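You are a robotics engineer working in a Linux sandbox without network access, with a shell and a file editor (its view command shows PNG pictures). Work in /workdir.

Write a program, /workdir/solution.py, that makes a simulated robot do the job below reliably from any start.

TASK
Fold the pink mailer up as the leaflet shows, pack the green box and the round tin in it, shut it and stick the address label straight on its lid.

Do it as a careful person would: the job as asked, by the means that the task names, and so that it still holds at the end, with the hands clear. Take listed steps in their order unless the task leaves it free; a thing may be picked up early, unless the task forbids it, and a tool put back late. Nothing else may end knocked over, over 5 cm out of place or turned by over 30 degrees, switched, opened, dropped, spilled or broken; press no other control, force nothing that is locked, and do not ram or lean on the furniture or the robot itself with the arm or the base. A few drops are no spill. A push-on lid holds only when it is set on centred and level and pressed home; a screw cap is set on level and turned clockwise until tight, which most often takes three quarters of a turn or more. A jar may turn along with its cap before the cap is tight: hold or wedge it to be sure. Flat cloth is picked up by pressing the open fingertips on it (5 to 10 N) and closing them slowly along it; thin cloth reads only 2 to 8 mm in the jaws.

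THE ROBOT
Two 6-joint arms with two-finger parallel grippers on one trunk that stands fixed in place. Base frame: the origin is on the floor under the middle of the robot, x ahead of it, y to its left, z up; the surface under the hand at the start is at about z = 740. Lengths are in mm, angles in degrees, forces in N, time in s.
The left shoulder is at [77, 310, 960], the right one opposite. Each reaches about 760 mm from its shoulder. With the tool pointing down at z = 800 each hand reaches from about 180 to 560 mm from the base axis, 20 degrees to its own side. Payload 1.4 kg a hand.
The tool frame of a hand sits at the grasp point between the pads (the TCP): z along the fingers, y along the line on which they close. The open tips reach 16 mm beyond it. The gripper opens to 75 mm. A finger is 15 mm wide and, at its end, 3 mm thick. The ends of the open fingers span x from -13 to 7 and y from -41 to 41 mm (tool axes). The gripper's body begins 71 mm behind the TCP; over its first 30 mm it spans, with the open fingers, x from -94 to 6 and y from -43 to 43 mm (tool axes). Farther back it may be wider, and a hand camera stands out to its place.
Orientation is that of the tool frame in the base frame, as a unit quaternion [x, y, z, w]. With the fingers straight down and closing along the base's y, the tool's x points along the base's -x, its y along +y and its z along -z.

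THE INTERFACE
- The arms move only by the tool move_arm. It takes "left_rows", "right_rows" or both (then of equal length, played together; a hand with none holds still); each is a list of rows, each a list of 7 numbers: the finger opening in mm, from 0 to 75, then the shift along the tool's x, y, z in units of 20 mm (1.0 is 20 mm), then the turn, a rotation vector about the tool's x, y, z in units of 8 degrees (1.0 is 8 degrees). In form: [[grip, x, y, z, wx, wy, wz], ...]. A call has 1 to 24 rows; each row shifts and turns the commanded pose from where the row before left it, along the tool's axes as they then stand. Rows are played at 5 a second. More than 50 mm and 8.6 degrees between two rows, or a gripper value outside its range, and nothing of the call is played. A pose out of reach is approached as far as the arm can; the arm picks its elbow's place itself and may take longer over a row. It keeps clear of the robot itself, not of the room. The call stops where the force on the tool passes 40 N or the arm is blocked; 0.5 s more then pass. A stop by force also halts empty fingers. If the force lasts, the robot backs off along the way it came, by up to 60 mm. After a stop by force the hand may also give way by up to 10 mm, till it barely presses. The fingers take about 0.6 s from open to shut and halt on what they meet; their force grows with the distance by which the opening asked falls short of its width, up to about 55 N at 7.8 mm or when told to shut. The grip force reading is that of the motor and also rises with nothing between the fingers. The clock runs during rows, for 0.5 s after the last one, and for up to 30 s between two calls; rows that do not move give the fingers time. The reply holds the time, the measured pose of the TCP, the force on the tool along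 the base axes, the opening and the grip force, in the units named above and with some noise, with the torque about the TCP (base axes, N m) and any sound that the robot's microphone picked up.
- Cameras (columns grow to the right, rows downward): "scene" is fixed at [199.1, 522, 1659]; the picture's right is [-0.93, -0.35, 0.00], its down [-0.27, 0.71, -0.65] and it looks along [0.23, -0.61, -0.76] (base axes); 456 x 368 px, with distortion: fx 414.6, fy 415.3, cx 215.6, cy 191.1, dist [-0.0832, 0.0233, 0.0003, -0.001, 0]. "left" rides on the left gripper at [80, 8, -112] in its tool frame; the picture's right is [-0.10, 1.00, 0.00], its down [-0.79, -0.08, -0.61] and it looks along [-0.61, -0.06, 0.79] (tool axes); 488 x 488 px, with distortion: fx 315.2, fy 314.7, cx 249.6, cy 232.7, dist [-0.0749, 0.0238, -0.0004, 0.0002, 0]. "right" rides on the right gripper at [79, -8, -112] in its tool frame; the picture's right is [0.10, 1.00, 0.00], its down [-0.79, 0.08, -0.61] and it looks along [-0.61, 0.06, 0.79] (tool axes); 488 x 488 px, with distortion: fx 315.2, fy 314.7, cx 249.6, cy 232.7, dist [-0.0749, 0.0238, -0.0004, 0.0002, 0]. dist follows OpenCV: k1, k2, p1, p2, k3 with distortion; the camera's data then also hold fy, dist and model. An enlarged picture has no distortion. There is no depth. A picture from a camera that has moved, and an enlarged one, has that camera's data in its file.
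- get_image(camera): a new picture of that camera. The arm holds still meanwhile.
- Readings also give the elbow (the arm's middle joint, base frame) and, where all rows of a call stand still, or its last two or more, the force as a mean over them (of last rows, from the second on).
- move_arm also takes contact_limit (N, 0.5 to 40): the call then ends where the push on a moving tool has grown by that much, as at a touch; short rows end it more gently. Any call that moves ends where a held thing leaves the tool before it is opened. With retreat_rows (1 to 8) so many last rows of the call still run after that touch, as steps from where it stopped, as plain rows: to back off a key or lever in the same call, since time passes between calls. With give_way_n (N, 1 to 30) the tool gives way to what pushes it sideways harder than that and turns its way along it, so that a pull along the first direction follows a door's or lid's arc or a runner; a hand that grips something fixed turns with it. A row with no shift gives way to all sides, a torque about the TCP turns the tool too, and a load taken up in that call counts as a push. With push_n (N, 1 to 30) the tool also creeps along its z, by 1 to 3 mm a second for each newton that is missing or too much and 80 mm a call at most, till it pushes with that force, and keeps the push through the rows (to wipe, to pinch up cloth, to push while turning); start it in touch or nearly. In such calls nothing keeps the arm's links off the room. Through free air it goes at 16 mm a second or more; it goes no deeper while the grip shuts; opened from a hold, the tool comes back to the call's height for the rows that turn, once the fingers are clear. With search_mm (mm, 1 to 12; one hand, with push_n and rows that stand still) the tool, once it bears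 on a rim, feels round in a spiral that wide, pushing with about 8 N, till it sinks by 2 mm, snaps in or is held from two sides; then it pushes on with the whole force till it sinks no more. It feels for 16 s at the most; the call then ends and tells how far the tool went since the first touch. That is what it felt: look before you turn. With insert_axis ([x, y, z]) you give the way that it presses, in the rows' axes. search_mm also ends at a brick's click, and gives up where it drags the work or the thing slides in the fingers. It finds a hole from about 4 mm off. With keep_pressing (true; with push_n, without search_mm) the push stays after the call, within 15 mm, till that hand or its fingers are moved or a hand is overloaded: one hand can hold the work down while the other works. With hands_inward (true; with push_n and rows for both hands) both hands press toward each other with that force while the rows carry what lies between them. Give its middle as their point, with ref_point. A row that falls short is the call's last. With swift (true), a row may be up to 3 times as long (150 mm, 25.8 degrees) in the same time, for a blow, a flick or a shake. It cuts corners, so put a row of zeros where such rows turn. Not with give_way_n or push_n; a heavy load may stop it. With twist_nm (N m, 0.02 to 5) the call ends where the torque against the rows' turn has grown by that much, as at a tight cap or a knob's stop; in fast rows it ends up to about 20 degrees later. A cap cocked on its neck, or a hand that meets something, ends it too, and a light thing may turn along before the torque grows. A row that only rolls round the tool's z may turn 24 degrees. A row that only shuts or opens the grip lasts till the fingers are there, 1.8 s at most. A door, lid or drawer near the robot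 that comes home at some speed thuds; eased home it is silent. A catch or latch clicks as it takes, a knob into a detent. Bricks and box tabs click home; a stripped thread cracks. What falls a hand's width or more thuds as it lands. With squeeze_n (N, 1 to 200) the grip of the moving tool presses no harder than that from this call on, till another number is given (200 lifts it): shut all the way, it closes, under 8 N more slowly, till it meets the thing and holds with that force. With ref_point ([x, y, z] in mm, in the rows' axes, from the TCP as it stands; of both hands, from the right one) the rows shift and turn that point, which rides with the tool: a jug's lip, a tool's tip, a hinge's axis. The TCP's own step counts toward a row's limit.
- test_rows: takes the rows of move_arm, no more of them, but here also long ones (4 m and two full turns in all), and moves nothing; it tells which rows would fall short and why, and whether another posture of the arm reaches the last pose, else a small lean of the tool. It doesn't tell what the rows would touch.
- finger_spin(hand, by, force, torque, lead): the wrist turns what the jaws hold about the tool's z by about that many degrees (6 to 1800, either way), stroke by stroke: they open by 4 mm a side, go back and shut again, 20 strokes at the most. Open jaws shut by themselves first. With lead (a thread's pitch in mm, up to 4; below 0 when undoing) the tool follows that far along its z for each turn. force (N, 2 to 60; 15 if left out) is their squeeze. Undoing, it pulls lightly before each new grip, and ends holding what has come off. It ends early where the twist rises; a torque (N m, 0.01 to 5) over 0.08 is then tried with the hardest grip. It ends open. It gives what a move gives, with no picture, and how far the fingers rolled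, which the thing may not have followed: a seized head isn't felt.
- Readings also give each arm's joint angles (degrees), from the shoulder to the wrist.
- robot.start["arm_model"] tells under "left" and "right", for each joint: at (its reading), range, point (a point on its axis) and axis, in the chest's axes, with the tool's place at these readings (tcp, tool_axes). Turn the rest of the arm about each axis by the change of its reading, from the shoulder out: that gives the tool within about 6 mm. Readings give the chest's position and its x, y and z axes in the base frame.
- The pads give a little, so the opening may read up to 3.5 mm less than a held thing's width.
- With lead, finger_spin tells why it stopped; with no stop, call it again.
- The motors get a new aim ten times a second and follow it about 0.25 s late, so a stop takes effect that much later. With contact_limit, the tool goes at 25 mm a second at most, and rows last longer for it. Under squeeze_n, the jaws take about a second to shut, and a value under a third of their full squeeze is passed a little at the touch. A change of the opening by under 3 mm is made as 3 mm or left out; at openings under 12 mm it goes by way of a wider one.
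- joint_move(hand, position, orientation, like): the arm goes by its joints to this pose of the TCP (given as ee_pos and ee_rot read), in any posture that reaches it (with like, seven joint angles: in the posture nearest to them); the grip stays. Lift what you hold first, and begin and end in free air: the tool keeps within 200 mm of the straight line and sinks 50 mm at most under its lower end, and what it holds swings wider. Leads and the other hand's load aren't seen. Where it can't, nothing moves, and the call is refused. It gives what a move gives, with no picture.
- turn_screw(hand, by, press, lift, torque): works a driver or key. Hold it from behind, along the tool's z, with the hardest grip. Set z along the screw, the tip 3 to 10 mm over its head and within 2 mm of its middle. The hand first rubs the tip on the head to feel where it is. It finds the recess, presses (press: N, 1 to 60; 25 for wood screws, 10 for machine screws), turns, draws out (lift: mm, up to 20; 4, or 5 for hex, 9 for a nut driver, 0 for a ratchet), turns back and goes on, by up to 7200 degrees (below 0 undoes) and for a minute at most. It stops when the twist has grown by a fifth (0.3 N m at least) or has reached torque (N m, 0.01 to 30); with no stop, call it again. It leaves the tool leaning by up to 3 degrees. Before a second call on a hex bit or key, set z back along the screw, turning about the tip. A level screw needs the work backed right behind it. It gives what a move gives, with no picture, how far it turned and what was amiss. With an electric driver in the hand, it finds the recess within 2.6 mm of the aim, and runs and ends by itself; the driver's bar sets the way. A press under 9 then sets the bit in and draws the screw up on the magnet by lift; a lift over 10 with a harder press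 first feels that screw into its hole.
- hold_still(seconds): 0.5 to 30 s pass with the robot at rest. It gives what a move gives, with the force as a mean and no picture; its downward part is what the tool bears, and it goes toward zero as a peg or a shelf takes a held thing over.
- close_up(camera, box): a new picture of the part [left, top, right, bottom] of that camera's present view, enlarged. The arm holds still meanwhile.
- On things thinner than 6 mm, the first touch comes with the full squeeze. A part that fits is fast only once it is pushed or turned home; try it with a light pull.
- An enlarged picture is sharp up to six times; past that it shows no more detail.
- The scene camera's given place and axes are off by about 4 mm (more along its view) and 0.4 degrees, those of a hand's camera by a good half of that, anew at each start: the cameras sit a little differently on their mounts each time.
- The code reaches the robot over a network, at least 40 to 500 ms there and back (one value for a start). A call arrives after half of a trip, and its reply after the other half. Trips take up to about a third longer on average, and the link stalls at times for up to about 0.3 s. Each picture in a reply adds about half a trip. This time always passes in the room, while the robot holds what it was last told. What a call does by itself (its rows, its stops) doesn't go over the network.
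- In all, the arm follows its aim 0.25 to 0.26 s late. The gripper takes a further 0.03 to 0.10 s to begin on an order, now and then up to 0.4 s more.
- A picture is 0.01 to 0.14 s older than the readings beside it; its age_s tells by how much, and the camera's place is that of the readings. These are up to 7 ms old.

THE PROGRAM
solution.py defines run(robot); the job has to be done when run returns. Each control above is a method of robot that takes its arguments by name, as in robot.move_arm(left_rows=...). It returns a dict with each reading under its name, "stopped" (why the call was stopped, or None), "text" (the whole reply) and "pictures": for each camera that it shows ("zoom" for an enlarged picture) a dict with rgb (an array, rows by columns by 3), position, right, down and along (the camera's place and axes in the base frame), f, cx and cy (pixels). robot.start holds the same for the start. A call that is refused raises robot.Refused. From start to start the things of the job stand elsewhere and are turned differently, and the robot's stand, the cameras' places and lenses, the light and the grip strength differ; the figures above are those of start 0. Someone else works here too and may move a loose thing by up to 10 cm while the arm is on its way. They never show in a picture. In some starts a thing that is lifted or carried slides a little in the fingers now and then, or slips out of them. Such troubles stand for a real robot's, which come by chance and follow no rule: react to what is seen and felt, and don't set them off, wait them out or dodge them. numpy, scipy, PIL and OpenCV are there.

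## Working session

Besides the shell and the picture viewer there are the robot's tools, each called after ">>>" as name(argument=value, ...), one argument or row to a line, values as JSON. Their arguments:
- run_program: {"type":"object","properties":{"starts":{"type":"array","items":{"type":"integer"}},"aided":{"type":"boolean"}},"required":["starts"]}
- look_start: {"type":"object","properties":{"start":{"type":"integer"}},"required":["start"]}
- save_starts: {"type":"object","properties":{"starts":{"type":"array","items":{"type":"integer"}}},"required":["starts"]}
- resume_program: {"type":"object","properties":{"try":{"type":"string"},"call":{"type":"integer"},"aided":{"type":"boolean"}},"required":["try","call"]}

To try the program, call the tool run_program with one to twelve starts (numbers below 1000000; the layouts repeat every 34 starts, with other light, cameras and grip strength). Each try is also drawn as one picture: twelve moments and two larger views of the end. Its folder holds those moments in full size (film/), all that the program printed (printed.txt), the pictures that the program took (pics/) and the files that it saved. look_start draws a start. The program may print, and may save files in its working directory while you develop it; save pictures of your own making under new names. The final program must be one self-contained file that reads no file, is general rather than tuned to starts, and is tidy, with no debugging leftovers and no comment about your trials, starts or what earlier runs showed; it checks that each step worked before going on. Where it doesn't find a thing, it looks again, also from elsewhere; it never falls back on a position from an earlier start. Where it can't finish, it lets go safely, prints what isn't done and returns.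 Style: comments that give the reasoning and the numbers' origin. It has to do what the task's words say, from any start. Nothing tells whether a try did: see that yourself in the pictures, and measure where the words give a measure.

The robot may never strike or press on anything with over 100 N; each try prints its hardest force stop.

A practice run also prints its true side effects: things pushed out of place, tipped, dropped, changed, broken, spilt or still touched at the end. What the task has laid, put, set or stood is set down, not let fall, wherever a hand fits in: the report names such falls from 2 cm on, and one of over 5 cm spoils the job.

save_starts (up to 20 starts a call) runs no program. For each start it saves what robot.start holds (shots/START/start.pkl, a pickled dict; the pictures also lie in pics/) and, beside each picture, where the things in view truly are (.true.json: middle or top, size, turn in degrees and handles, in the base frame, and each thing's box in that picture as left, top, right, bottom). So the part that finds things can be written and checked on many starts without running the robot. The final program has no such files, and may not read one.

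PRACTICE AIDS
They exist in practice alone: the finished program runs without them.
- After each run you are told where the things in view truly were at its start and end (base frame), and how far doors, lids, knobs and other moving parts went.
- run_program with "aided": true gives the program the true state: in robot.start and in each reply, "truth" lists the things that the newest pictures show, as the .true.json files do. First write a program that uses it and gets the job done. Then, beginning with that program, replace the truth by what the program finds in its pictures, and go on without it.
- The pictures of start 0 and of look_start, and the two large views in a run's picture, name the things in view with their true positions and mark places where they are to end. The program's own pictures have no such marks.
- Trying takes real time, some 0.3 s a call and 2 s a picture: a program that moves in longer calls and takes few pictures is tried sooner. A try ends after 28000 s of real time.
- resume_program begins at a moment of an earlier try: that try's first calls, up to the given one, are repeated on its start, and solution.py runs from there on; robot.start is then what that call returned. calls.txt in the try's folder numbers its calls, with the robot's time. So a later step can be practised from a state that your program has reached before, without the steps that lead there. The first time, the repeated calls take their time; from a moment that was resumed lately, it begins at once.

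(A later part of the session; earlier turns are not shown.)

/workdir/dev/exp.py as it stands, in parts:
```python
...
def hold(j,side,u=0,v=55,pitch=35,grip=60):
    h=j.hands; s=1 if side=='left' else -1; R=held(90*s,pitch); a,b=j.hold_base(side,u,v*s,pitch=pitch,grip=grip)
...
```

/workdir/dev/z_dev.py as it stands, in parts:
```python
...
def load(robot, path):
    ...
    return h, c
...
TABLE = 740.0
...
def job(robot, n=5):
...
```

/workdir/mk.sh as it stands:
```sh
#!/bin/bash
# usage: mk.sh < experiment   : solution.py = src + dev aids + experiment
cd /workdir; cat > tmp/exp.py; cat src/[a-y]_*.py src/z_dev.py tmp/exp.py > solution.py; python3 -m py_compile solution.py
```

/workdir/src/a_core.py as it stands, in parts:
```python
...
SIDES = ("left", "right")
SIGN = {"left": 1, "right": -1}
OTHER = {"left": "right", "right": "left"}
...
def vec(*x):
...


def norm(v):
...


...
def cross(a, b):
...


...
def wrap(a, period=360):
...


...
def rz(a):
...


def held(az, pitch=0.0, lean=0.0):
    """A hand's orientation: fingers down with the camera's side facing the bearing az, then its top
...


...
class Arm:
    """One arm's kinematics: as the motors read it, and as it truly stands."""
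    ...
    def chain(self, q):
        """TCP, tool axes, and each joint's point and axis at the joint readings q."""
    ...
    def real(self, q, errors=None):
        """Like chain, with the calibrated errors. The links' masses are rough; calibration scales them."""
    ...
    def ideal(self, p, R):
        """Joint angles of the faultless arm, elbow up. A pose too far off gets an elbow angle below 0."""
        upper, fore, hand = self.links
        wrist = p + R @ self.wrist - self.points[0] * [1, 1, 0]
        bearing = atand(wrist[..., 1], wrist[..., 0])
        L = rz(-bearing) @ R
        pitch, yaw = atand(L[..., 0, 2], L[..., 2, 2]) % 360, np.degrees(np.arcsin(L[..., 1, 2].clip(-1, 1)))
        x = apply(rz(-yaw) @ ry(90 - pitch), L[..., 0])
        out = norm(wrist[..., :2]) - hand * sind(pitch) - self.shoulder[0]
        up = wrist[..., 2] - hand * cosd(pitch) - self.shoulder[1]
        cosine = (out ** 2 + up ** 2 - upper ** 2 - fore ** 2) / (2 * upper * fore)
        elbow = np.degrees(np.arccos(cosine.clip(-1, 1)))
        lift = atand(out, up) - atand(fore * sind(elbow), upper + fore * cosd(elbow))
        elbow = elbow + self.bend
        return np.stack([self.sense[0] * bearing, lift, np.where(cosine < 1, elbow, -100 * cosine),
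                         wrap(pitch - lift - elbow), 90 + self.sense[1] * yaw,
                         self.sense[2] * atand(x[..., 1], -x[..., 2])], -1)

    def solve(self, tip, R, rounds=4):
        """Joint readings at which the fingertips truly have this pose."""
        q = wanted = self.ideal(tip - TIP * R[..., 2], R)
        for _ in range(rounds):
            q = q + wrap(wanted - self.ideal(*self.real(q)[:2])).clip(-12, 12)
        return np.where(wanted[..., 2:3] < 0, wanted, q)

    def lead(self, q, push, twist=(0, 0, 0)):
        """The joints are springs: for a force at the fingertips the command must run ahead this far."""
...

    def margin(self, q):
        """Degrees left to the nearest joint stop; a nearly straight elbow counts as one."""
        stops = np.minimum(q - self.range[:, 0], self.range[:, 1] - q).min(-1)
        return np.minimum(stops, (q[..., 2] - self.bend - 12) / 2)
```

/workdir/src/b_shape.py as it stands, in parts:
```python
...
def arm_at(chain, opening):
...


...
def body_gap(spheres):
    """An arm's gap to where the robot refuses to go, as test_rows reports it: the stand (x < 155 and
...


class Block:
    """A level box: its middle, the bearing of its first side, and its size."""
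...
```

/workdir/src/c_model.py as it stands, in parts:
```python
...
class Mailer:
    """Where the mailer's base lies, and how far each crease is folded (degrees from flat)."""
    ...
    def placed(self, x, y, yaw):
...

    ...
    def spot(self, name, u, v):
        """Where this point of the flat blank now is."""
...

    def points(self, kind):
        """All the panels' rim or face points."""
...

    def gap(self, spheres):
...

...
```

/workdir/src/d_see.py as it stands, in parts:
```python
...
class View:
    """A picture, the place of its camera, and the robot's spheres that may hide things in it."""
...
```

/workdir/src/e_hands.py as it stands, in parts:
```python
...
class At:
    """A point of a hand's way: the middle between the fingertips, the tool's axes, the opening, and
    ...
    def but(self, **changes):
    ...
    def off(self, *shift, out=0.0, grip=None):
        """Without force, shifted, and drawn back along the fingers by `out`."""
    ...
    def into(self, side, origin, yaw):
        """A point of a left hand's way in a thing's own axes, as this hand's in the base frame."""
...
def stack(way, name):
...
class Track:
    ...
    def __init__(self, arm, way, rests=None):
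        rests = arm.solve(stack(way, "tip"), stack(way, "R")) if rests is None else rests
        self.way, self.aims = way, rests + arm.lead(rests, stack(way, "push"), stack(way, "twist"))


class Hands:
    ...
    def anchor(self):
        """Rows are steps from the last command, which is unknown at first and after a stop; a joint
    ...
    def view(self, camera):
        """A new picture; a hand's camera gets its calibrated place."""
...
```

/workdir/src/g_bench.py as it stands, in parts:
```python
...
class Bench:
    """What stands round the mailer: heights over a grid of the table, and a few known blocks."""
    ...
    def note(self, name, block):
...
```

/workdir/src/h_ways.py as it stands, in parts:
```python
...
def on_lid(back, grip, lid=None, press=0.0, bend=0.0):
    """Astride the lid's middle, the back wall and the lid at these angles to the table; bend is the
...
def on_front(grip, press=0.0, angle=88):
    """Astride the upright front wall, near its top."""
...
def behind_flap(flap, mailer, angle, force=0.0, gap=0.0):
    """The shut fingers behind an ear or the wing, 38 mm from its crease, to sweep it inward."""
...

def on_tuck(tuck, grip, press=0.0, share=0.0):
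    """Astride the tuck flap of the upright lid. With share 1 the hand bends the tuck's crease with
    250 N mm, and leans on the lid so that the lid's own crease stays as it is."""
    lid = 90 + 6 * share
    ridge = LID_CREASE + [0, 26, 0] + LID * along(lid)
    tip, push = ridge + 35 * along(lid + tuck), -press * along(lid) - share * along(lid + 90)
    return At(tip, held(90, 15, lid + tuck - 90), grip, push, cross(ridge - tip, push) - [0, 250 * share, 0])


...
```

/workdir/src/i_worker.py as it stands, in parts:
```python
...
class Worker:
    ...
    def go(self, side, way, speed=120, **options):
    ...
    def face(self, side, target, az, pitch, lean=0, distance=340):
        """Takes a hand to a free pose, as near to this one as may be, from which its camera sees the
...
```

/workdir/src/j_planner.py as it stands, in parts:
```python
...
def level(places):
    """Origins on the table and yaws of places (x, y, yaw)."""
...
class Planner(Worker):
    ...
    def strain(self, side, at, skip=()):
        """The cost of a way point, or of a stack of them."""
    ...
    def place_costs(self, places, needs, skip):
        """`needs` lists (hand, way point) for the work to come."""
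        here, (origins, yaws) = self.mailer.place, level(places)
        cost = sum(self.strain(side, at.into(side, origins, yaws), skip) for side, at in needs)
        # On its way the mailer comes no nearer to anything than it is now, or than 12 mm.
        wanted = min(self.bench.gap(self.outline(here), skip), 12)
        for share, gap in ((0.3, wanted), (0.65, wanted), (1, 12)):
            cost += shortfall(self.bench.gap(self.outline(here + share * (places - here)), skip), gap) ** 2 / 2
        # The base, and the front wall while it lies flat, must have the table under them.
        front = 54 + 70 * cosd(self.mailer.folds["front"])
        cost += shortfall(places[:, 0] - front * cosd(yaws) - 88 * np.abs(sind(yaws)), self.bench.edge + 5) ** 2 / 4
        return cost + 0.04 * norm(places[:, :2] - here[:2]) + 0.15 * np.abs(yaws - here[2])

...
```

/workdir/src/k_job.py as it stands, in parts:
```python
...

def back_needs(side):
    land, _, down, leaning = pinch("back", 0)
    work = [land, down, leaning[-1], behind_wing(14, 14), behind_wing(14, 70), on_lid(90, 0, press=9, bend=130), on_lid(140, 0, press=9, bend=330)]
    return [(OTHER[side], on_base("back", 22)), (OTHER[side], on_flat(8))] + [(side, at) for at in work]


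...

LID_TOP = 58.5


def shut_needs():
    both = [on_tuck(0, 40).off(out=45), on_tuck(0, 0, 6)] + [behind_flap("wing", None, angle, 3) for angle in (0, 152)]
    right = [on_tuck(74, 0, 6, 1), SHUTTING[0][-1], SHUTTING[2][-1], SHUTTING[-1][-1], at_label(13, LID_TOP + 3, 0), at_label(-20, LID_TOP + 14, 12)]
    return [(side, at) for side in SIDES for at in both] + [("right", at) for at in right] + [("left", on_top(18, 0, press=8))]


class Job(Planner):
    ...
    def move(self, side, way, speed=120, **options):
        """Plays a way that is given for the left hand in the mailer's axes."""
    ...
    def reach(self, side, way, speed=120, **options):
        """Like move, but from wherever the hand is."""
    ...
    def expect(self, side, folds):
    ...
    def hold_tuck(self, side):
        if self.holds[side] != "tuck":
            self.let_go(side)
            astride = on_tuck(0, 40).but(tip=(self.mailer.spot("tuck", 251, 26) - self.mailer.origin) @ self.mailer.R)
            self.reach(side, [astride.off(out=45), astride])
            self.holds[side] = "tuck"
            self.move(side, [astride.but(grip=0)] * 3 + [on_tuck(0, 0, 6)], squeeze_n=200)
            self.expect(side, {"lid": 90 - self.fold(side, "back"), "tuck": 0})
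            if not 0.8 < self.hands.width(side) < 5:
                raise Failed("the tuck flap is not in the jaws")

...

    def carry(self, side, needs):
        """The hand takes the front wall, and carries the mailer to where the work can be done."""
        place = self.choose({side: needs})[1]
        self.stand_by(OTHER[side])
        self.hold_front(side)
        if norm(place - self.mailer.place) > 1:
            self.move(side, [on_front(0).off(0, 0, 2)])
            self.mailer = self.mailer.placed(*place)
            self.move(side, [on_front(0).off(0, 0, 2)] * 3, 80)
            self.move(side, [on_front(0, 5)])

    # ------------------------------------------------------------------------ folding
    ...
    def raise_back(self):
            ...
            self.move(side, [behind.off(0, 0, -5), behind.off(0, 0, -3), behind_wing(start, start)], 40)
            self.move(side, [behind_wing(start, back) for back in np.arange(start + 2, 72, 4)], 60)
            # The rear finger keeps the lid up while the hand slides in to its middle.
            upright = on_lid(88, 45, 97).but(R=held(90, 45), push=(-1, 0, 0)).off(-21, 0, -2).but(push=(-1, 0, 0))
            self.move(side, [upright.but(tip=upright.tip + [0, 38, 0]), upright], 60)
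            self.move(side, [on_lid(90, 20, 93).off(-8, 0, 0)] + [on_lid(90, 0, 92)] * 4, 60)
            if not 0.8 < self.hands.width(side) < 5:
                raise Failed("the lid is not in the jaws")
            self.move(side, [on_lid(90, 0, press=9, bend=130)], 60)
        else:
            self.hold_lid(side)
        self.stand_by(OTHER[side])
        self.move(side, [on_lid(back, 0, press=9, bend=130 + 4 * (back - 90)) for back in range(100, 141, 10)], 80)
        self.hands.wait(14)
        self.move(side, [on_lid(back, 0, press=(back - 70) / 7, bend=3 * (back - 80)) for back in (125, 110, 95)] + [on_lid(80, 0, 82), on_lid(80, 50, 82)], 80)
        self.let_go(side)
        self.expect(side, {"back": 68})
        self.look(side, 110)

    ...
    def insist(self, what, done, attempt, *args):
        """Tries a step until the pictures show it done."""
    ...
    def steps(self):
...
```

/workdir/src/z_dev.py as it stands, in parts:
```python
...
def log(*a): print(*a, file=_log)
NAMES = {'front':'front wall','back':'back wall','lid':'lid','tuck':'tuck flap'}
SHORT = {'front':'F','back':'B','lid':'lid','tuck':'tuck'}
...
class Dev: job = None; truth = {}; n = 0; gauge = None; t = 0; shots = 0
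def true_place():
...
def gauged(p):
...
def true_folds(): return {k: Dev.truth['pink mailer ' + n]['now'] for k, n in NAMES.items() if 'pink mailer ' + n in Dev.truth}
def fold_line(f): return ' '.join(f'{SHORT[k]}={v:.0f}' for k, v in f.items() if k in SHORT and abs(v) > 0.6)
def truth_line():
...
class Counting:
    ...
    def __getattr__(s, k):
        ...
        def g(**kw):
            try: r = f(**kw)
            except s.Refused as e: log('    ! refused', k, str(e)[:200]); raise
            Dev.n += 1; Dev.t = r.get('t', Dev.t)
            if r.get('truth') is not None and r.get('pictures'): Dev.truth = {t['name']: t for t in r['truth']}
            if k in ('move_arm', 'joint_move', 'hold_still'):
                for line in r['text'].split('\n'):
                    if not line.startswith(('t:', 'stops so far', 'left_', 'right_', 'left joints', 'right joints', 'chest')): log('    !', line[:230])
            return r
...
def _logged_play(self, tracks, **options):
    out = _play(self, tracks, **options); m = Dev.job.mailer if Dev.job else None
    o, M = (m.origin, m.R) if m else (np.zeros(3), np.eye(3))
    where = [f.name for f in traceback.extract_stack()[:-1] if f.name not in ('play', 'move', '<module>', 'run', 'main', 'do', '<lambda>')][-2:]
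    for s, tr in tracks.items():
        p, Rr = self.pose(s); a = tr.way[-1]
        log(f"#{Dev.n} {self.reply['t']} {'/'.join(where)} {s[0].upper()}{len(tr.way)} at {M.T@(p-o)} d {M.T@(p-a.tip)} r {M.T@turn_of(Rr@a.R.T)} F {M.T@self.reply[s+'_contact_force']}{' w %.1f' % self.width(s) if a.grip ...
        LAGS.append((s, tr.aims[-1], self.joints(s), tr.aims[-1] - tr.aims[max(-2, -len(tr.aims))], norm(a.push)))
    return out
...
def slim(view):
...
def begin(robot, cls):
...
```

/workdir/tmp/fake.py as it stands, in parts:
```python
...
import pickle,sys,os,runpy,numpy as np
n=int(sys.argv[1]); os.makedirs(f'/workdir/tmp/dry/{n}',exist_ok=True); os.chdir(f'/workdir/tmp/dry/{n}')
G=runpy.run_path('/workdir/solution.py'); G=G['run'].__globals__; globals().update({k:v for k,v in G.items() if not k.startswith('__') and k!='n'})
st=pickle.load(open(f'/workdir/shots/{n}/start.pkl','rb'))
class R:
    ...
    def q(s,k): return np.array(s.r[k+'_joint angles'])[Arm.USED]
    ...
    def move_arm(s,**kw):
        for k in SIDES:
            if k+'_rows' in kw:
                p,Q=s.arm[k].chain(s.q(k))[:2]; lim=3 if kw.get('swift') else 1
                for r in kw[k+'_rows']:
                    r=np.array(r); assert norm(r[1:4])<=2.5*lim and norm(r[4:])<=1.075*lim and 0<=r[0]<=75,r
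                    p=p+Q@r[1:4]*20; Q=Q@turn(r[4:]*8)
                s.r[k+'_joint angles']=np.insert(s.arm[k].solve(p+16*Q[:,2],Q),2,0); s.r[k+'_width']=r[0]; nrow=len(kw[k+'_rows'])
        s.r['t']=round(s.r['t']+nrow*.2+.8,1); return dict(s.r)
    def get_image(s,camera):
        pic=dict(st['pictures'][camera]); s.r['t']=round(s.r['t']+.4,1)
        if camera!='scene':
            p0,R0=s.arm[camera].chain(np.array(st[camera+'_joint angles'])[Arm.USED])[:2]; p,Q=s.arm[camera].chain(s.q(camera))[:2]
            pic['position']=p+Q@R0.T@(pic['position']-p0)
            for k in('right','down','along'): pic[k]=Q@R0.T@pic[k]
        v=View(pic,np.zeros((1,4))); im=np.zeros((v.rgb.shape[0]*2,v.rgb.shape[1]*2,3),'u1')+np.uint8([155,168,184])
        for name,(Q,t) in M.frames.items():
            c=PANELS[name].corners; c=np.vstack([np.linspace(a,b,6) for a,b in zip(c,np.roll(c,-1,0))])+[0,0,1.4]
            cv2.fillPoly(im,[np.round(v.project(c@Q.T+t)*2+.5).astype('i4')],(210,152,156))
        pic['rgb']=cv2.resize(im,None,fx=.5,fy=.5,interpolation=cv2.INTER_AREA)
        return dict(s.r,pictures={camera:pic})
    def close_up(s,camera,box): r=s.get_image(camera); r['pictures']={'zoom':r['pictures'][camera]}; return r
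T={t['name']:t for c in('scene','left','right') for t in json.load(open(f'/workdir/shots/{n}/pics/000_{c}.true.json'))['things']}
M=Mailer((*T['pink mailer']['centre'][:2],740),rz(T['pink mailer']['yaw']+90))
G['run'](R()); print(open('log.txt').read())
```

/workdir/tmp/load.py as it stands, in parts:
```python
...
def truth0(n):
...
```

```bash
cd /workdir; df -h . | tail -1; nproc; python3 - <<'E'
s=open('src/z_dev.py').read()
s=s.replace("if r.get('truth') is not None and r.get('pictures'): Dev.truth = {t['name']: t for t in r['truth']}","if r.get('truth') is not None and r.get('pictures'): Dev.truth.update({t['name']: t for t in r['truth']}); Dev.fresh = {t['name'] for t in r['truth']}")
s=s.replace("('play', 'move', '<module>', 'run', 'main', 'do', '<lambda>')","('play', 'move', '<module>', 'run', 'main', 'do', '<lambda>', 'go', 'reach', 'insist', 'face', 'dev_run')")
s+='''
DRY = 'fake.py' in sys.argv[0]
class Pk(pickle.Pickler):
    def persistent_id(s, o):
        if isinstance(o, type) and o.__module__ == Job.__module__: return o.__name__
        if isinstance(o, Counting): return 'robot'
def unpk(path, robot):
    class U(pickle.Unpickler):
        def persistent_load(s, k): return robot if k == 'robot' else globals()[k]
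    return U(open(path, 'rb')).load()
def thing_truth(name):
    t = Dev.truth.get({'tin': 'round tin', 'label': 'address label'}.get(name, name))
    return None if t is None else vec(*gauged(vec(*t['centre'][:2], t['yaw'] + 90 * (name == 'label'))), t['centre'][2])
class DevJob(Job):
    cheat = True; extra = False
    def measure(self, views):
        if DRY:
            M_[0] = self.mailer; return
        prior = self.mailer; t0 = time.process_time()
        if not self.cheat or hasattr(Job, 'measure'): Job.measure(self, views)
        got = self.mailer; side = views[0].side
        rec = dict(n=Dev.n, step=Dev.step, views=[slim(v) for v in views], prior=(prior.place, prior.folds), holds=dict(self.holds))
        if Dev.aided:
            missing = [k for k, n in NAMES.items() if 'pink mailer ' + n not in Dev.fresh]
            if missing: self.hands.robot.get_image(camera='scene')
            if self.extra: rec['more'] = [slim(self.hands.view(OTHER[side]))]
            tp, tf = true_place(), true_folds(); tp[2] = prior.yaw + wrap(tp[2] - prior.yaw, 180)
            rec['truth'] = tp, tf, Dev.truth['pink mailer']['tilt'], Dev.truth['pink mailer']['centre'][2]
            bad = {SHORT[k]: round(got.folds[k] - v) for k, v in tf.items() if abs(got.folds[k] - v) > 4}
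            log(f'#{Dev.n} LOOK {side[0]} true', truth_line(), '| moved', tp - prior.place, '| err', got.place - tp, bad, f'{time.process_time()-t0:.1f}s')
            if self.cheat: self.mailer = Mailer((*tp[:2], TABLE), rz(tp[2]), tf)
        else: log(f'#{Dev.n} LOOK {side[0]}', got.place, fold_line(got.folds), '| moved', got.place - prior.place, f'sup {got.support:.2f}', f'{time.process_time()-t0:.1f}s')
        rec['got'] = got.place, got.folds
        for v in rec['views'] + rec.get('more', []): v['rgb'] = cv2.imencode('.png', v['rgb'])[1]
        pickle.dump(rec, open(f'look{Dev.n:04d}.pkl', 'wb'))
    def find(self, name):
        if DRY:
            b = self.bench.blocks[name]; self.face('right' if name == 'label' else 'left', b.centre, 170, 12, distance=330); return b
        b = super().find(name); log(f'#{Dev.n} FIND', name, b.centre, round(b.yaw, 1), round(b.misfit, 2), 'true', thing_truth(name)); return b
    def best_place(self, needs, skip=()):
        t0 = time.process_time(); p, c = super().best_place(needs, skip); log('   PLAN', self.mailer.place, '->', p, f'cost {c:.0f}', skip, f'{time.process_time()-t0:.1f}s'); return p, c
    def best_slide(self, name, room):
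        at, shift = super().best_slide(name, room); log('   SLIDE', name, at.tip, shift, at.R[:, 2] * 10); return at, shift
    def best_grip(self, name):
        out = super().best_grip(name); log('   GRIP', name, out[0].R[:, 2] * 10, out[1:]); return out
    def travel(self, side, goal):
        try: super().travel(side, goal)
        except Failed as e: log('   ! travel:', e); raise
    def look_round(self):
        if not DRY:
            super().look_round()
            t = Dev.truth.get('pink mailer')
            if t: Dev.gauge = vec(*t['centre'][:2], t['yaw'] + 90), self.mailer.place
            log('SURVEY', self.mailer.place, 'gauge', Dev.gauge, 'edge', self.bench.edge, {k: (b.centre, round(b.yaw)) for k, b in self.bench.blocks.items()}); return
        T = Dev.truth; self.mailer = M_[0]; self.packed, self.labelled = set(), False
        for a in self.hands.arm.values(): a.errors = a.errors * 0
        self.hands.anchor()
        x0 = max(self.mailer.points('rim')[:, 0].max() + 10, 550); C = Bench.CELLS
        self.bench = Bench(np.where((C[:, 0] > x0) & (C[:, 1] > -350) & (C[:, 1] < 40), 20 + 2.2 * (C[:, 0] - x0), 0), 190)
        for k in THINGS:
            t = thing_truth(k); self.bench.note(k, Block((*t[:2], TABLE + THINGS[k][1]), t[2], THINGS[k][0]))
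def dev_run(robot, resume=None, upto=None, cheat=True, extra=False):
    if resume:
        c = Counting(robot); j, d = unpk(f'/workdir/runs/{resume}.pkl', c); Dev.job = j
        for k, v in d.items(): setattr(Dev, k, v)
    else:
        j = begin(robot, DevJob); Dev.k = 0; Dev.step = 'survey'
    Dev.aided = robot.start.get('truth') is not None; j.cheat = cheat and Dev.aided; j.extra = extra
    try:
        if not resume: j.look_round()
        for k, step in enumerate(j.steps()):
            if k < Dev.k: continue
            Dev.k, Dev.step = k, step[0]
            if not DRY: Pk(open(f'ck{k}.pkl', 'wb')).dump((j, {a: getattr(Dev, a) for a in ('k', 'n', 'gauge', 'truth', 'scene', 't', 'step')}))
            if k == upto: break
            log(f'#{Dev.n} {Dev.t} ===== ck{k}', step[0]); j.insist(*step)
        log(f'#{Dev.n} {Dev.t} ===== END cpu {time.process_time():.0f}')
    except Failed as e: log('===== FAILED', e); print('FAILED', e)
    except Exception: log(traceback.format_exc()); print(traceback.format_exc()[-300:])
_print = print
def print(*a): log('   PRINT', *a); _print(*a)
M_ = [None]
'''
open('src/z_dev.py','w').write(s)
s=open('tmp/fake.py').read()
s=s.replace("s.r[k+'_width']=r[0];","s.r[k+'_width']=max(r[0],42 if G['Dev'].job and G['Dev'].job.holds[k] in ('tin','green box') or G['Dev'].step.startswith('packing') and k=='left' else 2.3);")
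s=s.replace("G['run'](R()); print(open('log.txt').read())","G['M_'][0]=M; st['truth']=list(T.values()); G['run'](R())")
s=s.replace("        v=View(pic,np.zeros((1,4)));","        return dict(s.r,pictures={camera:pic})\n        v=View(pic,np.zeros((1,4)));")
open('tmp/fake.py','w').write(s)
E
echo "def run(robot): dev_run(robot)" | ./mk.sh; time python3 tmp/fake.py 5; grep -av '^#[0-9]* [0-9.]* [a-z]' tmp/dry/5/log.txt
```

```text
/dev/vda        252G  2.8G   79G   4% /
2Traceback (most recent call last):
  File "/workdir/solution.py", line 1935, in dev_run
    if not resume: j.look_round()
                   ~~~~~~~~~~~~^^
  File "/workdir/solution.py", line 1916, in look_round
    super().look_round()
    ~~~~~~~~~~~~~~~~~~^^
  File "/workdir/solution.py", line 1741, in look_round
    sights = self.learn_arms()[0]
             ~~~~~~~~~~~~~~~^^
  File "/workdir/solution.py", line 1137, in learn_arms
    hands, sights = self.hands, self.find_blank()
                                ~~~~~~~~~~~~~~~^^
  File "/workdir/solution.py", line 1110, in find_blank
    self.travel(side, At((x, SIGN[side] * y, TABLE + 230), mirrored(side, az, 10), 75))
    ~~~~~~~~~~~^^^^^^^^^^^^^^^^^^^^^^^^^^^^^^^^^^^^^^^^^^^^^^^^^^^^^^^^^^^^^^^^^^^^^^^^
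  File "/workdir/solution.py", line 1912, in travel
    try: super().travel(side, goal)
         ~~~~~~~~~~~~~~^^^^^^^^^^^^
  File "/workdir/solution.py", line 1084, in travel
    self.play({side: Track(arm, [At(*pose) for pose in zip(p + TIP * R[..., 2], R, grip)][:-1] + [goal.off()], q)})
    ~~~~~~~~~^^^^^^^^^^^^^^^^^^^^^^^^^^^^^^^^^^^^^^^^^^^^^^^^^^^^^^^^^^^^^^^^^^^^^^^^^^^^^^^^^^^^^^^^^^^^^^^^^^^^^^
  File "/workdir/solution.py", line 1042, in play
    left, why = hands.play(tracks, **options)
                ~~~~~~~~~~^^^^^^^^^^^^^^^^^^^
  File "/workdir/solution.py", line 1848, in _logged_play
    log(f"#{Dev.n} {self.reply['t']} {'/'.join(where)} {s[0].upper()}{len(tr.way)} at {M.T@(p-o)} d {M.T@(p-a.tip)} r {M.T@turn_of(Rr@a.R.T)} F {M.T@self.reply[s+'_contact_force']}{' w %.1f' % self.width(s) if a.grip < 74 else ''}", out[1] or '')
    ~~~^^^^^^^^^^^^^^^^^^^^^^^^^^^^^^^^^^^^^^^^^^^^^^^^^^^^^^^^^^^^^^^^^^^^^^^^^^^^^^^^^^^^^^^^^^^^^^^^^^^^^^^^^^^^^^^^^^^^^^^^^^^^^^^^^^^^^^^^^^^^^^^^^^^^^^^^^^^^^^^^^^^^^^^^^^^^^^^^^^^^^^^^^^^^^^^^^^^^^^^^^^^^^^^^^^^^^^^^^^^^^^^^^^^^^^^^^^^^^^^
  File "/workdir/solution.py", line 1808, in log
    def log(*a): print(*a, file=_log)
                 ~~~~~^^^^^^^^^^^^^^^
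TypeError: print() got an unexpected keyword argument 'file'

During handling of the above exception, another exception occurred:

Traceback (most recent call last):
  File "/workdir/tmp/fake.py", line 39, in <module>
    G['M_'][0]=M; st['truth']=list(T.values()); G['run'](R())
                                                ~~~~~~~~^^^^^
  File "/workdir/solution.py", line 1948, in run
    def run(robot): dev_run(robot)
                    ~~~~~~~^^^^^^^
  File "/workdir/solution.py", line 1944, in dev_run
    except Exception: log(traceback.format_exc()); print(traceback.format_exc()[-300:])
                      ~~~^^^^^^^^^^^^^^^^^^^^^^^^
  File "/workdir/solution.py", line 1808, in log
    def log(*a): print(*a, file=_log)
                 ~~~~~^^^^^^^^^^^^^^^
TypeError: print() got an unexpected keyword argument 'file'

real	0m0.629s
user	0m0.630s
sys	0m0.115s
```

```bash
cd /workdir; sed -i "s/^def log(\*a): print(\*a, file=_log)/def log(*a): _log.write(' '.join(map(str, a)) + '\\\\n')/; s/^DRY = 'fake.py' in sys.argv\[0\]/DRY = bool(os.environ.get('DRY'))/" src/z_dev.py; sed -i "s/^n=int(sys.argv\[1\]);/os.environ['DRY']='1'; n=int(sys.argv[1]);/" tmp/fake.py
echo "def run(robot): dev_run(robot)" | ./mk.sh; time python3 tmp/fake.py 5 2>&1 | tail -5; grep -av '^#[0-9]* [0-9.]* [a-z]' tmp/dry/5/log.txt | cut -c1-200
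```

```text
  File "/workdir/tmp/fake.py", line 19, in move_arm
    r=np.array(r); assert norm(r[1:4])<=2.5*lim and norm(r[4:])<=1.075*lim and 0<=r[0]<=75,r
                          ^^^^^^^^^^^^^^^^^^^^^^^^^^^^^^^^^^^^^^^^^^^^^^^^^^^^^^^^^^^^^^^^
AssertionError: [ 36.    4.3   6.8 -18.2   8.5 -11.2  -2.3]

#4 0.0 ===== ck0 raising the back wall
   PLAN [338. -79.   2.] -> [338. -75. -11.] cost 107 () 0.4s
   PLAN [338. -79.   2.] -> [350.  75.   8.] cost 169 () 0.4s
   PLAN [338. -79.   2.] -> [350.  132.5 -12. ] cost 72 ('green box', 'tin') 0.3s
   PLAN [338. -79.   2.] -> [342.   84.5  11. ] cost 63 ('green box', 'tin') 0.3s
   SLIDE green box [502. 187. 756.] [-37. 138.   0.] [  0.3  -0.8 -10. ]
   PLAN [338. -79.   2.] -> [338. -75. -11.] cost 107 () 0.4s
   PLAN [338. -79.   2.] -> [350.  75.   8.] cost 169 () 0.4s
   PLAN [338. -79.   2.] -> [350.  132.5 -12. ] cost 72 ('green box', 'tin') 0.3s
   PLAN [338. -79.   2.] -> [342.   84.5  11. ] cost 63 ('green box', 'tin') 0.3s
   SLIDE tin [325. 218. 755.] [-10. 157.   0.] [  0.3  -0.8 -10. ]
   PLAN [338. -79.   2.] -> [338. -75. -11.] cost 107 () 0.4s
   PLAN [338. -79.   2.] -> [342.   84.5  11. ] cost 63 () 0.4s
   PLAN [338. -79.   2.] -> [350.  132.5 -12. ] cost 72 ('green box', 'tin') 0.3s
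   PLAN [338. -79.   2.] -> [342.   84.5  11. ] cost 63 ('green box', 'tin') 0.3s
   PLAN [342.   84.5  11. ] -> [408.   65.5  32. ] cost 6 () 0.3s
   PLAN [342.   84.5  11. ] -> [350.  55.  12.] cost 18 () 0.4s
   PLAN [408.   65.5  32. ] -> [408.   65.5  32. ] cost 0 () 0.0s
   PLAN [408.   65.5  32. ] -> [342.  63.  12.] cost 53 () 0.4s
#73 154.0 ===== ck1 raising the front wall
   PLAN [408.   65.5  32. ] -> [408.   65.5  32. ] cost 0 () 0.0s
   PLAN [408.   65.5  32. ] -> [350.   29.5  27. ] cost 4 () 0.3s
#99 220.2 ===== ck2 folding the left ears in
   PLAN [408.   65.5  32. ] -> [410.   57.5  32. ] cost 0 () 0.3s
#122 270.2 ===== ck3 folding the right ears in
   PLAN [410.   57.5  32. ] -> [378.  87.  27.] cost 2 () 0.3s
#146 325.2 ===== ck4 bending the right flap
   PLAN [378.  87.  27.] -> [378.  87.  27.] cost 0 () 0.0s
#160 350.2 ===== ck5 rolling the right wall
   PLAN [378.  87.  27.] -> [378.  87.  27.] cost 0 () 0.0s
#181 387.8 ===== ck6 bending the left flap
   PLAN [378.  87.  27.] -> [398.   65.5  12. ] cost 3 () 0.4s
#201 423.4 ===== ck7 rolling the left wall
   PLAN [398.   65.5  12. ] -> [398.   65.5  12. ] cost 0 () 0.0s
#215 450.2 ===== ck8 packing the green box
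   PLAN [398.   65.5  12. ] -> [398.   65.5  12. ] cost 0 () 0.0s
   GRIP green box [  0.   0. -10.] (np.float64(0.0), np.float64(0.0))
   GRIP green box [  0.   0. -10.] (np.float64(0.0), np.float64(0.0))
   GRIP green box [  0.   0. -10.] (np.float64(0.0), np.float64(0.0))
#232 479.4 ===== ck9 packing the tin
   PLAN [398.   65.5  12. ] -> [398.   65.5  12. ] cost 0 () 0.0s
   GRIP tin [ 0.9 -3.3 -9.4] (np.float64(20.0), np.float64(4.0))
   GRIP tin [ 0.9 -3.3 -9.4] (np.float64(20.0), np.float64(4.0))
   GRIP tin [ 0.9 -3.3 -9.4] (np.float64(20.0), np.float64(4.0))
#246 506.2 ===== ck10 placing the mailer
   PLAN [398.   65.5  12. ] -> [350.   37.5 -12. ] cost 105 () 0.4s
   PLAN [398.   65.5  12. ] -> [350.   37.5 -12. ] cost 105 ('green box', 'tin') 0.4s
#254 519.8 ===== ck11 folding the right wing in
#269 546.8 ===== ck12 folding the left wing in
   ! travel: the left hand has no free way to [449. 170. 924.]
   PRINT folding the left wing in: the left hand has no free way to [449. 170. 924.]
Traceback (most recent call last):
  File "/workdir/solution.py", line 1763, in insist
    attempt(*args)
    ~~~~~~~^^^^^^^
  File "/workdir/solution.py", line 1683, in fold_wing
    self.sweep(side, "wing", 152, 3, 4)
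    ~~~~~~~~~~^^^^^^^^^^^^^^^^^^^^^^^^^
  File "/workdir/solution.py", line 1571, in sweep
    self.reach(side, [behind.off(0, 35, 70), behind.off(0, 35, 22), behind])
    ~~~~~~~~~~^^^^^^^^^^^^^^^^^^^^^^^^^^^^^^^^^^^^^^^^^^^^^^^^^^^^^^^^^^^^^^
  File "/workdir/solution.py", line 1330, in reach
    self.travel(side, self.at(side, way[0]))
    ~~~~~~~~~~~^^^^^^^^^^^^^^^^^^^^^^^^^^^^^
  File "/workdir/solution.py", line 1912, in travel
    try: super().travel(side, goal)
         ~~~~~~~~~~~~~~^^^^^^^^^^^^
  File "/workdir/solution.py", line 1082, in travel
    raise Failed(f"the {side} hand has no free way to {np.round(goal.tip)}")
<run_path>.Failed: the left hand has no free way to [449. 170. 924.]

During handling of the above exception, another exception occurred:

Traceback (most recent call last):
  File "/workdir/solution.py", line 1941, in dev_run
    log(f'#{Dev.n} {Dev.t} ===== ck{k}', step[0]); j.insist(*step)
                                                   ~~~~~~~~^^^^^^^
  File "/workdir/solution.py", line 1766, in insist
    self.recover()
    ~~~~~~~~~~~~^^
  File "/workdir/solution.py", line 1773, in recover
    self.let_go(side)
    ~~~~~~~~~~~^^^^^^
  File "/workdir/solution.py", line 1349, in let_go
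    self.go(side, [here.off(), here.off(grip=wide), here.off(0, 0, 10, out=20, grip=wide), here.off(0, 0, 15, out=80, grip=wide)], squeeze_n=200)
    ~~~~~~~^^^^^^^^^^^^^^^^^^^^^^^^^^^^^^^^^^^^^^^^^^^^^^^^^^^^^^^^^^^^^^^^^^^^^^^^^^^^^^^^^^^^^^^^^^^^^^^^^^^^^^^^^^^^^^^^^^^^^^^^^^^^^^^^^^^^^^
  File "/workdir/solution.py", line 1052, in go
    self.play({side: self.hands.track(side, way, speed)}, **options)
    ~~~~~~~~~^^^^^^^^^^^^^^^^^^^^^^^^^^^^^^^^^^^^^^^^^^^^^^^^^^^^^^^
  File "/workdir/solution.py", line 1042, in play
    left, why = hands.play(tracks, **options)
                ~~~~~~~~~~^^^^^^^^^^^^^^^^^^^
  File "/workdir/solution.py", line 1843, in _logged_play
    out = _play(self, tracks, **options); m = Dev.job.mailer if Dev.job else None
  File "/workdir/solution.py", line 653, in play
    self.reply = self.robot.move_arm(**{name: r.tolist() for name, r in rows.items()}, **options)
                 ~~~~~~~~~~~~~~~~~~~^^^^^^^^^^^^^^^^^^^^^^^^^^^^^^^^^^^^^^^^^^^^^^^^^^^^^^^^^^^^^
  File "/workdir/solution.py", line 1832, in g
    try: r = f(**kw)
             ~^^^^^^
  File "/workdir/tmp/fake.py", line 19, in move_arm
    r=np.array(r); assert norm(r[1:4])<=2.5*lim and norm(r[4:])<=1.075*lim and 0<=r[0]<=75,r
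                          ^^^^^^^^^^^^^^^^^^^^^^^^^^^^^^^^^^^^^^^^^^^^^^^^^^^^^^^^^^^^^^^^
AssertionError: [ 36.    4.3   6.8 -18.2   8.5 -11.2  -2.3]

   PRINT ^^^
  File "/workdir/tmp/fake.py", line 19, in move_arm
    r=np.array(r); assert norm(r[1:4])<=2.5*lim and norm(r[4:])<=1.075*lim and 0<=r[0]<=75,r
                          ^^^^^^^^^^^^^^^^^^^^^^^^^^^^^^^^^^^^^^^^^^^^^^^^^^^^^^^^^^^^^^^^
AssertionError: [ 36.    4.3   6.8 -18.2   8.5 -11.2  -2.3]

real	0m11.518s
user	0m11.615s
sys	0m0.100s
```

```bash
cd /workdir; cat > tmp/brk.py <<'E'
exec(open('/workdir/tmp/load.py').read())
class FakeHands:
    def __init__(s,st): s.arm={k:Arm(st,k) for k in SIDES}
def planner(n,bench=None):
    st=pickle.load(open(f'/workdir/shots/{n%34}/start.pkl','rb')); j=Job.__new__(Job); j.hands=FakeHands(st); T=truth0(n)
    j.mailer=Mailer((*T['pink mailer']['centre'][:2],740),rz(T['pink mailer']['yaw']+90))
    x0=max(j.mailer.points('rim')[:,0].max()+10,550); C=Bench.CELLS
    j.bench=bench or Bench(np.where((C[:,0]>x0)&(C[:,1]>-350)&(C[:,1]<40),20+2.2*(C[:,0]-x0),0),190)
    if not bench:
        for k,nm in(('green box','green box'),('tin','round tin'),('label','address label')):
            t=T[nm]; j.bench.note(k,Block((*t['centre'][:2],740+THINGS[k][1]),t['yaw']+90*(k=='label'),THINGS[k][0]))
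    return j
def breakdown(j,needs,place):
    for k,(side,a) in enumerate(needs):
        at=a.into(side,*level(np.array(place,float))); arm=j.hands.arm[side]; q=arm.solve(at.tip,at.R); aim=q+arm.lead(q,at.push,at.twist)
        print(k,side[0],a.tip.round(),'q',q.round(),'lead',(aim-q).round(),'m %.0f %.0f body %.0f bench %.0f'%(arm.margin(q),arm.margin(aim),body_gap(arm_at(arm.chain(aim),at.grip)),j.bench.gap(arm_at(arm.real(q),at.grip))),'cost %.0f'%j.strain(side,at))
E
python3 - <<'E'
exec(open('/workdir/tmp/brk.py').read())
j=planner(5); print(j.hands.arm['left'].range.T)
breakdown(j,back_needs('left'),(338,-79,2)); print()
breakdown(j,shut_needs(),(360,-40,0))
E
```

```text
[[-148.  -88.    2.  -88.    2. -118.]
 [ 173.  118.  175.   88.  178.  118.]]
0 r [-20.  65.  -2.] q [ 21.  25. 136.   9.  61. -68.] lead [ 0.  4.  3.  4.  6. -0.] m 39 37 body 70 bench 59 cost 0
1 r [-5. 62. -2.] q [ 18.  27. 133.   9.  56. -71.] lead [ 0.  2.  1.  1.  3. -0.] m 42 41 body 120 bench 46 cost 0
2 l [74. 88. -1.] q [ 41.  62.  62.  55.  86. -32.] lead [0. 0. 0. 0. 0. 0.] m 18 18 body 117 bench 109 cost 0
3 l [74. 88. -1.] q [ 41.  61.  64.  54.  87. -32.] lead [ 1.  5.  3. -2. -2.  0.] m 19 20 body 109 bench 110 cost 0
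4 l [62. 87. 23.] q [ 55.  41. 110.   2. 121. -27.] lead [ 1.  5.  3.  7. -9.  2.] m 42 43 body 81 bench 120 cost 0
5 l [155. 121.   5.] q [ 24.  55.  77.  34.  60. -60.] lead [ 0.  0.  0.  2. -1.  0.] m 26 26 body 130 bench 38 cost 0
6 l [ 42. 100. 110.] q [ 29.  22. 113.  19.  51. -48.] lead [ 0.  0.  0.  2. -1.  0.] m 44 44 body 173 bench 114 cost 0
7 l [ 54.  62. 121.] q [ 34.  25. 106.  19.  54. -44.] lead [ 0.  3.  2.  6.  5. -1.] m 40 41 body 167 bench 136 cost 0
8 l [-38.  62.  79.] q [ 64.  24. 156. -63. 101. -53.] lead [ 0.  3.  2. 14. -2.  3.] m 19 17 body -8 bench 92 cost 193

0 l [ 54.  38. 242.] q [ 40.  53.  22.  95.  78. -49.] lead [0. 0. 0. 0. 0. 0.] m -7 -7 body 134 bench 254 cost 288
1 l [ 54.  26. 198.] q [ 41.  47.  44.  79.  78. -48.] lead [ 0.  2.  1.  1.  0. -0.] m 9 8 body 140 bench 240 cost 3
2 l [ 58. 115. 114.] q [ 14.  26. 113.  18.  32. -63.] lead [ 0.  0.  1.  3. -1.  1.] m 30 29 body 169 bench 95 cost 0
3 l [ 31.  46. 114.] q [ 25.  24. 119.  -0.  38. -46.] lead [-0. -0. -1. -3.  1. -1.] m 36 37 body 166 bench 87 cost 0
4 r [ 54.  38. 242.] q [ 31.  32.  58.  82.  77. -58.] lead [0. 0. 0. 0. 0. 0.] m 6 6 body 162 bench 225 cost 13
5 r [ 54.  26. 198.] q [ 33.  32.  68.  71.  77. -56.] lead [ 0.  2.  1.  0.  0. -0.] m 17 16 body 161 bench 205 cost 0
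6 r [ 58. 115. 114.] q [  1.  28. 108.  41.  30. -87.] lead [ 0.  0.  1.  3. -0.  1.] m 28 28 body 167 bench 14 cost 10
7 r [ 31.  46. 114.] q [ 13.  21. 121.  17.  32. -65.] lead [-0. -0. -1. -3.  0. -1.] m 30 30 body 161 bench 21 cost 0
8 r [  9.  26. 169.] q [ 62.  23. 155. -75. 135. -77.] lead [-0.  1.  1.  5. -1.  1.] m 13 19 body 51 bench 183 cost 0
9 r [  4.  26. 136.] q [ 36.  25.  93.  54.  76. -53.] lead [-0.  1.  0. -4.  3. -1.] m 33 34 body 168 bench 171 cost 0
10 r [-28.  26.  71.] q [ 55.  13. 141.  -9. 108. -46.] lead [ 0.  1.  0.  2. -1.  0.] m 34 33 body 72 bench 163 cost 0
11 r [-48.  26.  64.] q [ 40.  26. 110.  39.  74. -48.] lead [ 0.  2.  1.  1. -0.  0.] m 42 43 body 105 bench 131 cost 0
12 r [-27.   0.  62.] q [ 69.  34. 131. -17. 144. -37.] lead [0. 0. 0. 0. 0. 0.] m 34 34 body 16 bench 169 cost 3
13 r [-60.   0.  72.] q [ 75.  31. 132.  -7. 146. -28.] lead [0. 0. 0. 0. 0. 0.] m 32 32 body 9 bench 181 cost 32
14 l [18.  0. 58.] q [ 49.  54.  63.  58.  85. -41.] lead [ 0.  3.  1. -1. -1. -0.] m 19 19 body 127 bench 132 cost 0
```

```bash
cd /workdir; python3 - <<'E'
def sub(f,a,b,n=1):
    s=open(f).read(); assert s.count(a)>=1,(f,a); open(f,'w').write(s.replace(a,b) if n==0 else s.replace(a,b,n))
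sub('src/a_core.py','''"""Joint angles of the faultless arm, elbow up. A pose too far off gets an elbow angle below 0."""''','''"""Joint angles of the faultless arm, elbow up. A pose too far off gets an overstretched elbow."""''')
sub('src/a_core.py','np.where(cosine < 1, elbow, -100 * cosine)','elbow - 100 * (cosine - 1).clip(0)')
sub('src/a_core.py','''        return np.where(wanted[..., 2:3] < 0, wanted, q)
''','''        return np.where(wanted[..., 2:3] < self.bend + 8, wanted, q)
''')
sub('src/a_core.py','''    def margin(self, q):''','''    def allowed(self, q):
        """The nearest joint angles that the arm can take."""
        return q.clip(np.maximum(self.range[:, 0] + 0.5, [-360, -360, self.bend + 6, -360, -360, -360]), self.range[:, 1] - 0.5)

    def margin(self, q):''')
sub('src/e_hands.py','''way, rests + arm.lead(rests, stack(way, "push"), stack(way, "twist"))''','''way, arm.allowed(rests + arm.lead(rests, stack(way, "push"), stack(way, "twist")))''')
sub('src/h_ways.py','def on_tuck(tuck, grip, press=0.0, share=0.0):','def on_tuck(tuck, grip, press=0.0, share=0.0, pitch=15):')
sub('src/h_ways.py','return At(tip, held(90, 15, lid + tuck - 90), grip, push, cross(ridge - tip','return At(tip, held(90, pitch, lid + tuck - 90), grip, push, cross(ridge - tip')
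K='src/k_job.py'
sub(K,''', on_lid(90, 0, press=9, bend=130), on_lid(140, 0, press=9, bend=330)]''',''', overbent(90)]''')
sub(K,'''def back_needs(side):''','''def overbent(back):
    return on_lid(back, 0, press=9, bend=130 + 4 * (back - 90))


def back_needs(side):''')
sub(K,'''            self.move(side, [on_lid(90, 0, press=9, bend=130)], 60)
''','''            self.move(side, [overbent(90)], 60)
''')
sub(K,'''        self.move(side, [on_lid(back, 0, press=9, bend=130 + 4 * (back - 90)) for back in range(100, 141, 10)], 80)
''','''        self.expect(side, {"back": 90})
        self.shift(side, on_lid(90, 0), self.best_place([(side, overbent(back)) for back in (90, 140)])[0])
        self.move(side, [overbent(back) for back in range(90, 141, 10)], 80)
''')
sub(K,'''        if norm(place - self.mailer.place) > 1:
            self.move(side, [on_front(0).off(0, 0, 2)])
            self.mailer = self.mailer.placed(*place)
            self.move(side, [on_front(0).off(0, 0, 2)] * 3, 80)
            self.move(side, [on_front(0, 5)])
''','''        if self.shift(side, on_front(0), place):
            self.move(side, [on_front(0, 5)])
''')
sub(K,'''    def carry(self, side, needs):''','''    def shift(self, side, hold, place):
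        """Moves the mailer, which the hand holds in this way, just clear of the table. Tells whether it did."""
        if norm(place - self.mailer.place) < 1:
            return False
        self.move(side, [hold.off(0, 0, 2)])
        self.mailer = self.mailer.placed(*place)
        self.move(side, [hold.off(0, 0, 2)] * 3, 80)
        return True

    def carry(self, side, needs):''')
sub(K,'''    both = [on_tuck(0, 40).off(out=45), on_tuck(0, 0, 6)] + [behind_flap("wing", None, angle, 3) for angle in (0, 152)]''','''    wings = [behind_flap("wing", None, angle, 3) for angle in (0, 152)]''')
sub(K,'''    return [(side, at) for side in SIDES for at in both] + [("right", at) for at in right]''','''    both = [(side, at) for side in SIDES for at in wings + [wings[0].off(0, 35, 22), on_tuck(0, 0, 6, pitch=TUCK_PITCH[side])]]
    return both + [("right", at) for at in right]''')
sub(K,'''LID_TOP = 58.5
''','''LID_TOP = 58.5
TUCK_PITCH = {"left": 30, "right": 15}  # the left hand only holds the tuck, and reaches farther when tipped
''')
sub(K,'''            astride = on_tuck(0, 40).but(tip=(self.mailer.spot("tuck", 251, 26) - self.mailer.origin) @ self.mailer.R)
            self.reach(side, [astride.off(out=45), astride])
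            self.holds[side] = "tuck"
            self.move(side, [astride.but(grip=0)] * 3 + [on_tuck(0, 0, 6)], squeeze_n=200)''','''            holding = on_tuck(0, 0, 6, pitch=TUCK_PITCH[side])
            astride = At((self.mailer.spot("tuck", 251, 26) - self.mailer.origin) @ self.mailer.R, holding.R, 40)
            self.reach(side, [astride.off(0, 62, 14), astride])
            self.holds[side] = "tuck"
            self.move(side, [astride.but(grip=0)] * 3 + [holding], squeeze_n=200)''')
sub(K,'''            self.go(side, [here.off(), here.off(grip=wide), here.off(0, 0, 10, out=20, grip=wide), here.off(0, 0, 15, out=80, grip=wide)], squeeze_n=200)
''','''            leaving = [here.off(0, 0, 10, out=20, grip=wide), here.off(0, 0, 15, out=80, grip=wide)]
            if self.holds[side] == "tuck":
                leaving = [here.off(*self.mailer.R @ [0, 62 * SIGN[side], 18], grip=wide)]
            self.go(side, [here.off(), here.off(grip=wide)] + leaving, squeeze_n=200)
''')
sub('src/j_planner.py','return cost + 0.04 * norm(places[:, :2] - here[:2]) + 0.15 * np.abs(yaws - here[2])','return cost + 0.04 * norm(places[:, :2] - here[:2]) + 0.1 * np.abs(yaws - here[2]) + (yaws / 12) ** 2')
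E
echo "def run(robot): dev_run(robot)" | ./mk.sh; cat > tmp/dryall.sh <<'E'
#!/bin/bash
cd /workdir; printf '%s\n' "$@" | xargs -P2 -I{} sh -c 'python3 tmp/fake.py {} > tmp/dry/out{}.txt 2>&1'
for n in "$@"; do echo "== $n: $(grep -ac SLIDE tmp/dry/$n/log.txt) slides; costs $(grep -a 'PLAN.*()' tmp/dry/$n/log.txt | sed 's/.*cost \([0-9]*\).*/\1/' | awk '$1>15' | tr '\n' ' ') $(tail -1 tmp/dry/$n/log.txt | cut -c1-100)"; grep -a 'PRINT\|! travel' tmp/dry/$n/log.txt | sort | uniq -c | head -4 | cut -c1-150; done
E
chmod +x tmp/dryall.sh; time tmp/dryall.sh 5 14; grep -av '^#[0-9]* [0-9.]* [a-z]' tmp/dry/5/log.txt | cut -c1-200 | grep -a PLAN
```

```text
== 5: 0 slides; costs 134 158  #306 619.2 ===== END cpu 8
== 14: 0 slides; costs 86  #296 597.0 ===== END cpu 7
   PLAN [338. -79.   2.] -> [328. -83.   3.] cost 1 () 0.3s
   PLAN [338. -79.   2.] -> [332.  67.   3.] cost 134 () 0.3s
   PLAN [328. -83.   3.] -> [328. -83.   3.] cost 0 () 0.0s
   PLAN [328. -83.   3.] -> [332.  95.  -8.] cost 158 () 0.3s
   PLAN [328. -83.   3.] -> [372. -75.  -1.] cost 2 () 0.1s
   PLAN [372. -75.  -1.] -> [358. -75.   0.] cost 1 () 0.3s
   PLAN [372. -75.  -1.] -> [372. -75.  -1.] cost 0 () 0.0s
   PLAN [372. -75.  -1.] -> [372. -75.  -1.] cost 0 () 0.0s
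   PLAN [372. -75.  -1.] -> [298. -75.  -3.] cost 3 () 0.3s
   PLAN [298. -75.  -3.] -> [362. -67.  -5.] cost 3 () 0.4s
   PLAN [362. -67.  -5.] -> [362. -67.  -5.] cost 0 () 0.0s
   PLAN [362. -67.  -5.] -> [370. -87.  -4.] cost 1 () 0.4s
   PLAN [370. -87.  -4.] -> [370. -87.  -4.] cost 0 () 0.0s
   PLAN [370. -87.  -4.] -> [358. -75.  -3.] cost 1 () 0.2s
   PLAN [370. -87.  -4.] -> [358. -75.  -3.] cost 1 () 0.2s
   PLAN [358. -75.  -3.] -> [358. -75.  -3.] cost 0 () 0.0s
   PLAN [358. -75.  -3.] -> [372.  -45.5 -12. ] cost 3 () 0.4s
real	0m7.741s
user	0m14.606s
sys	0m0.156s
```

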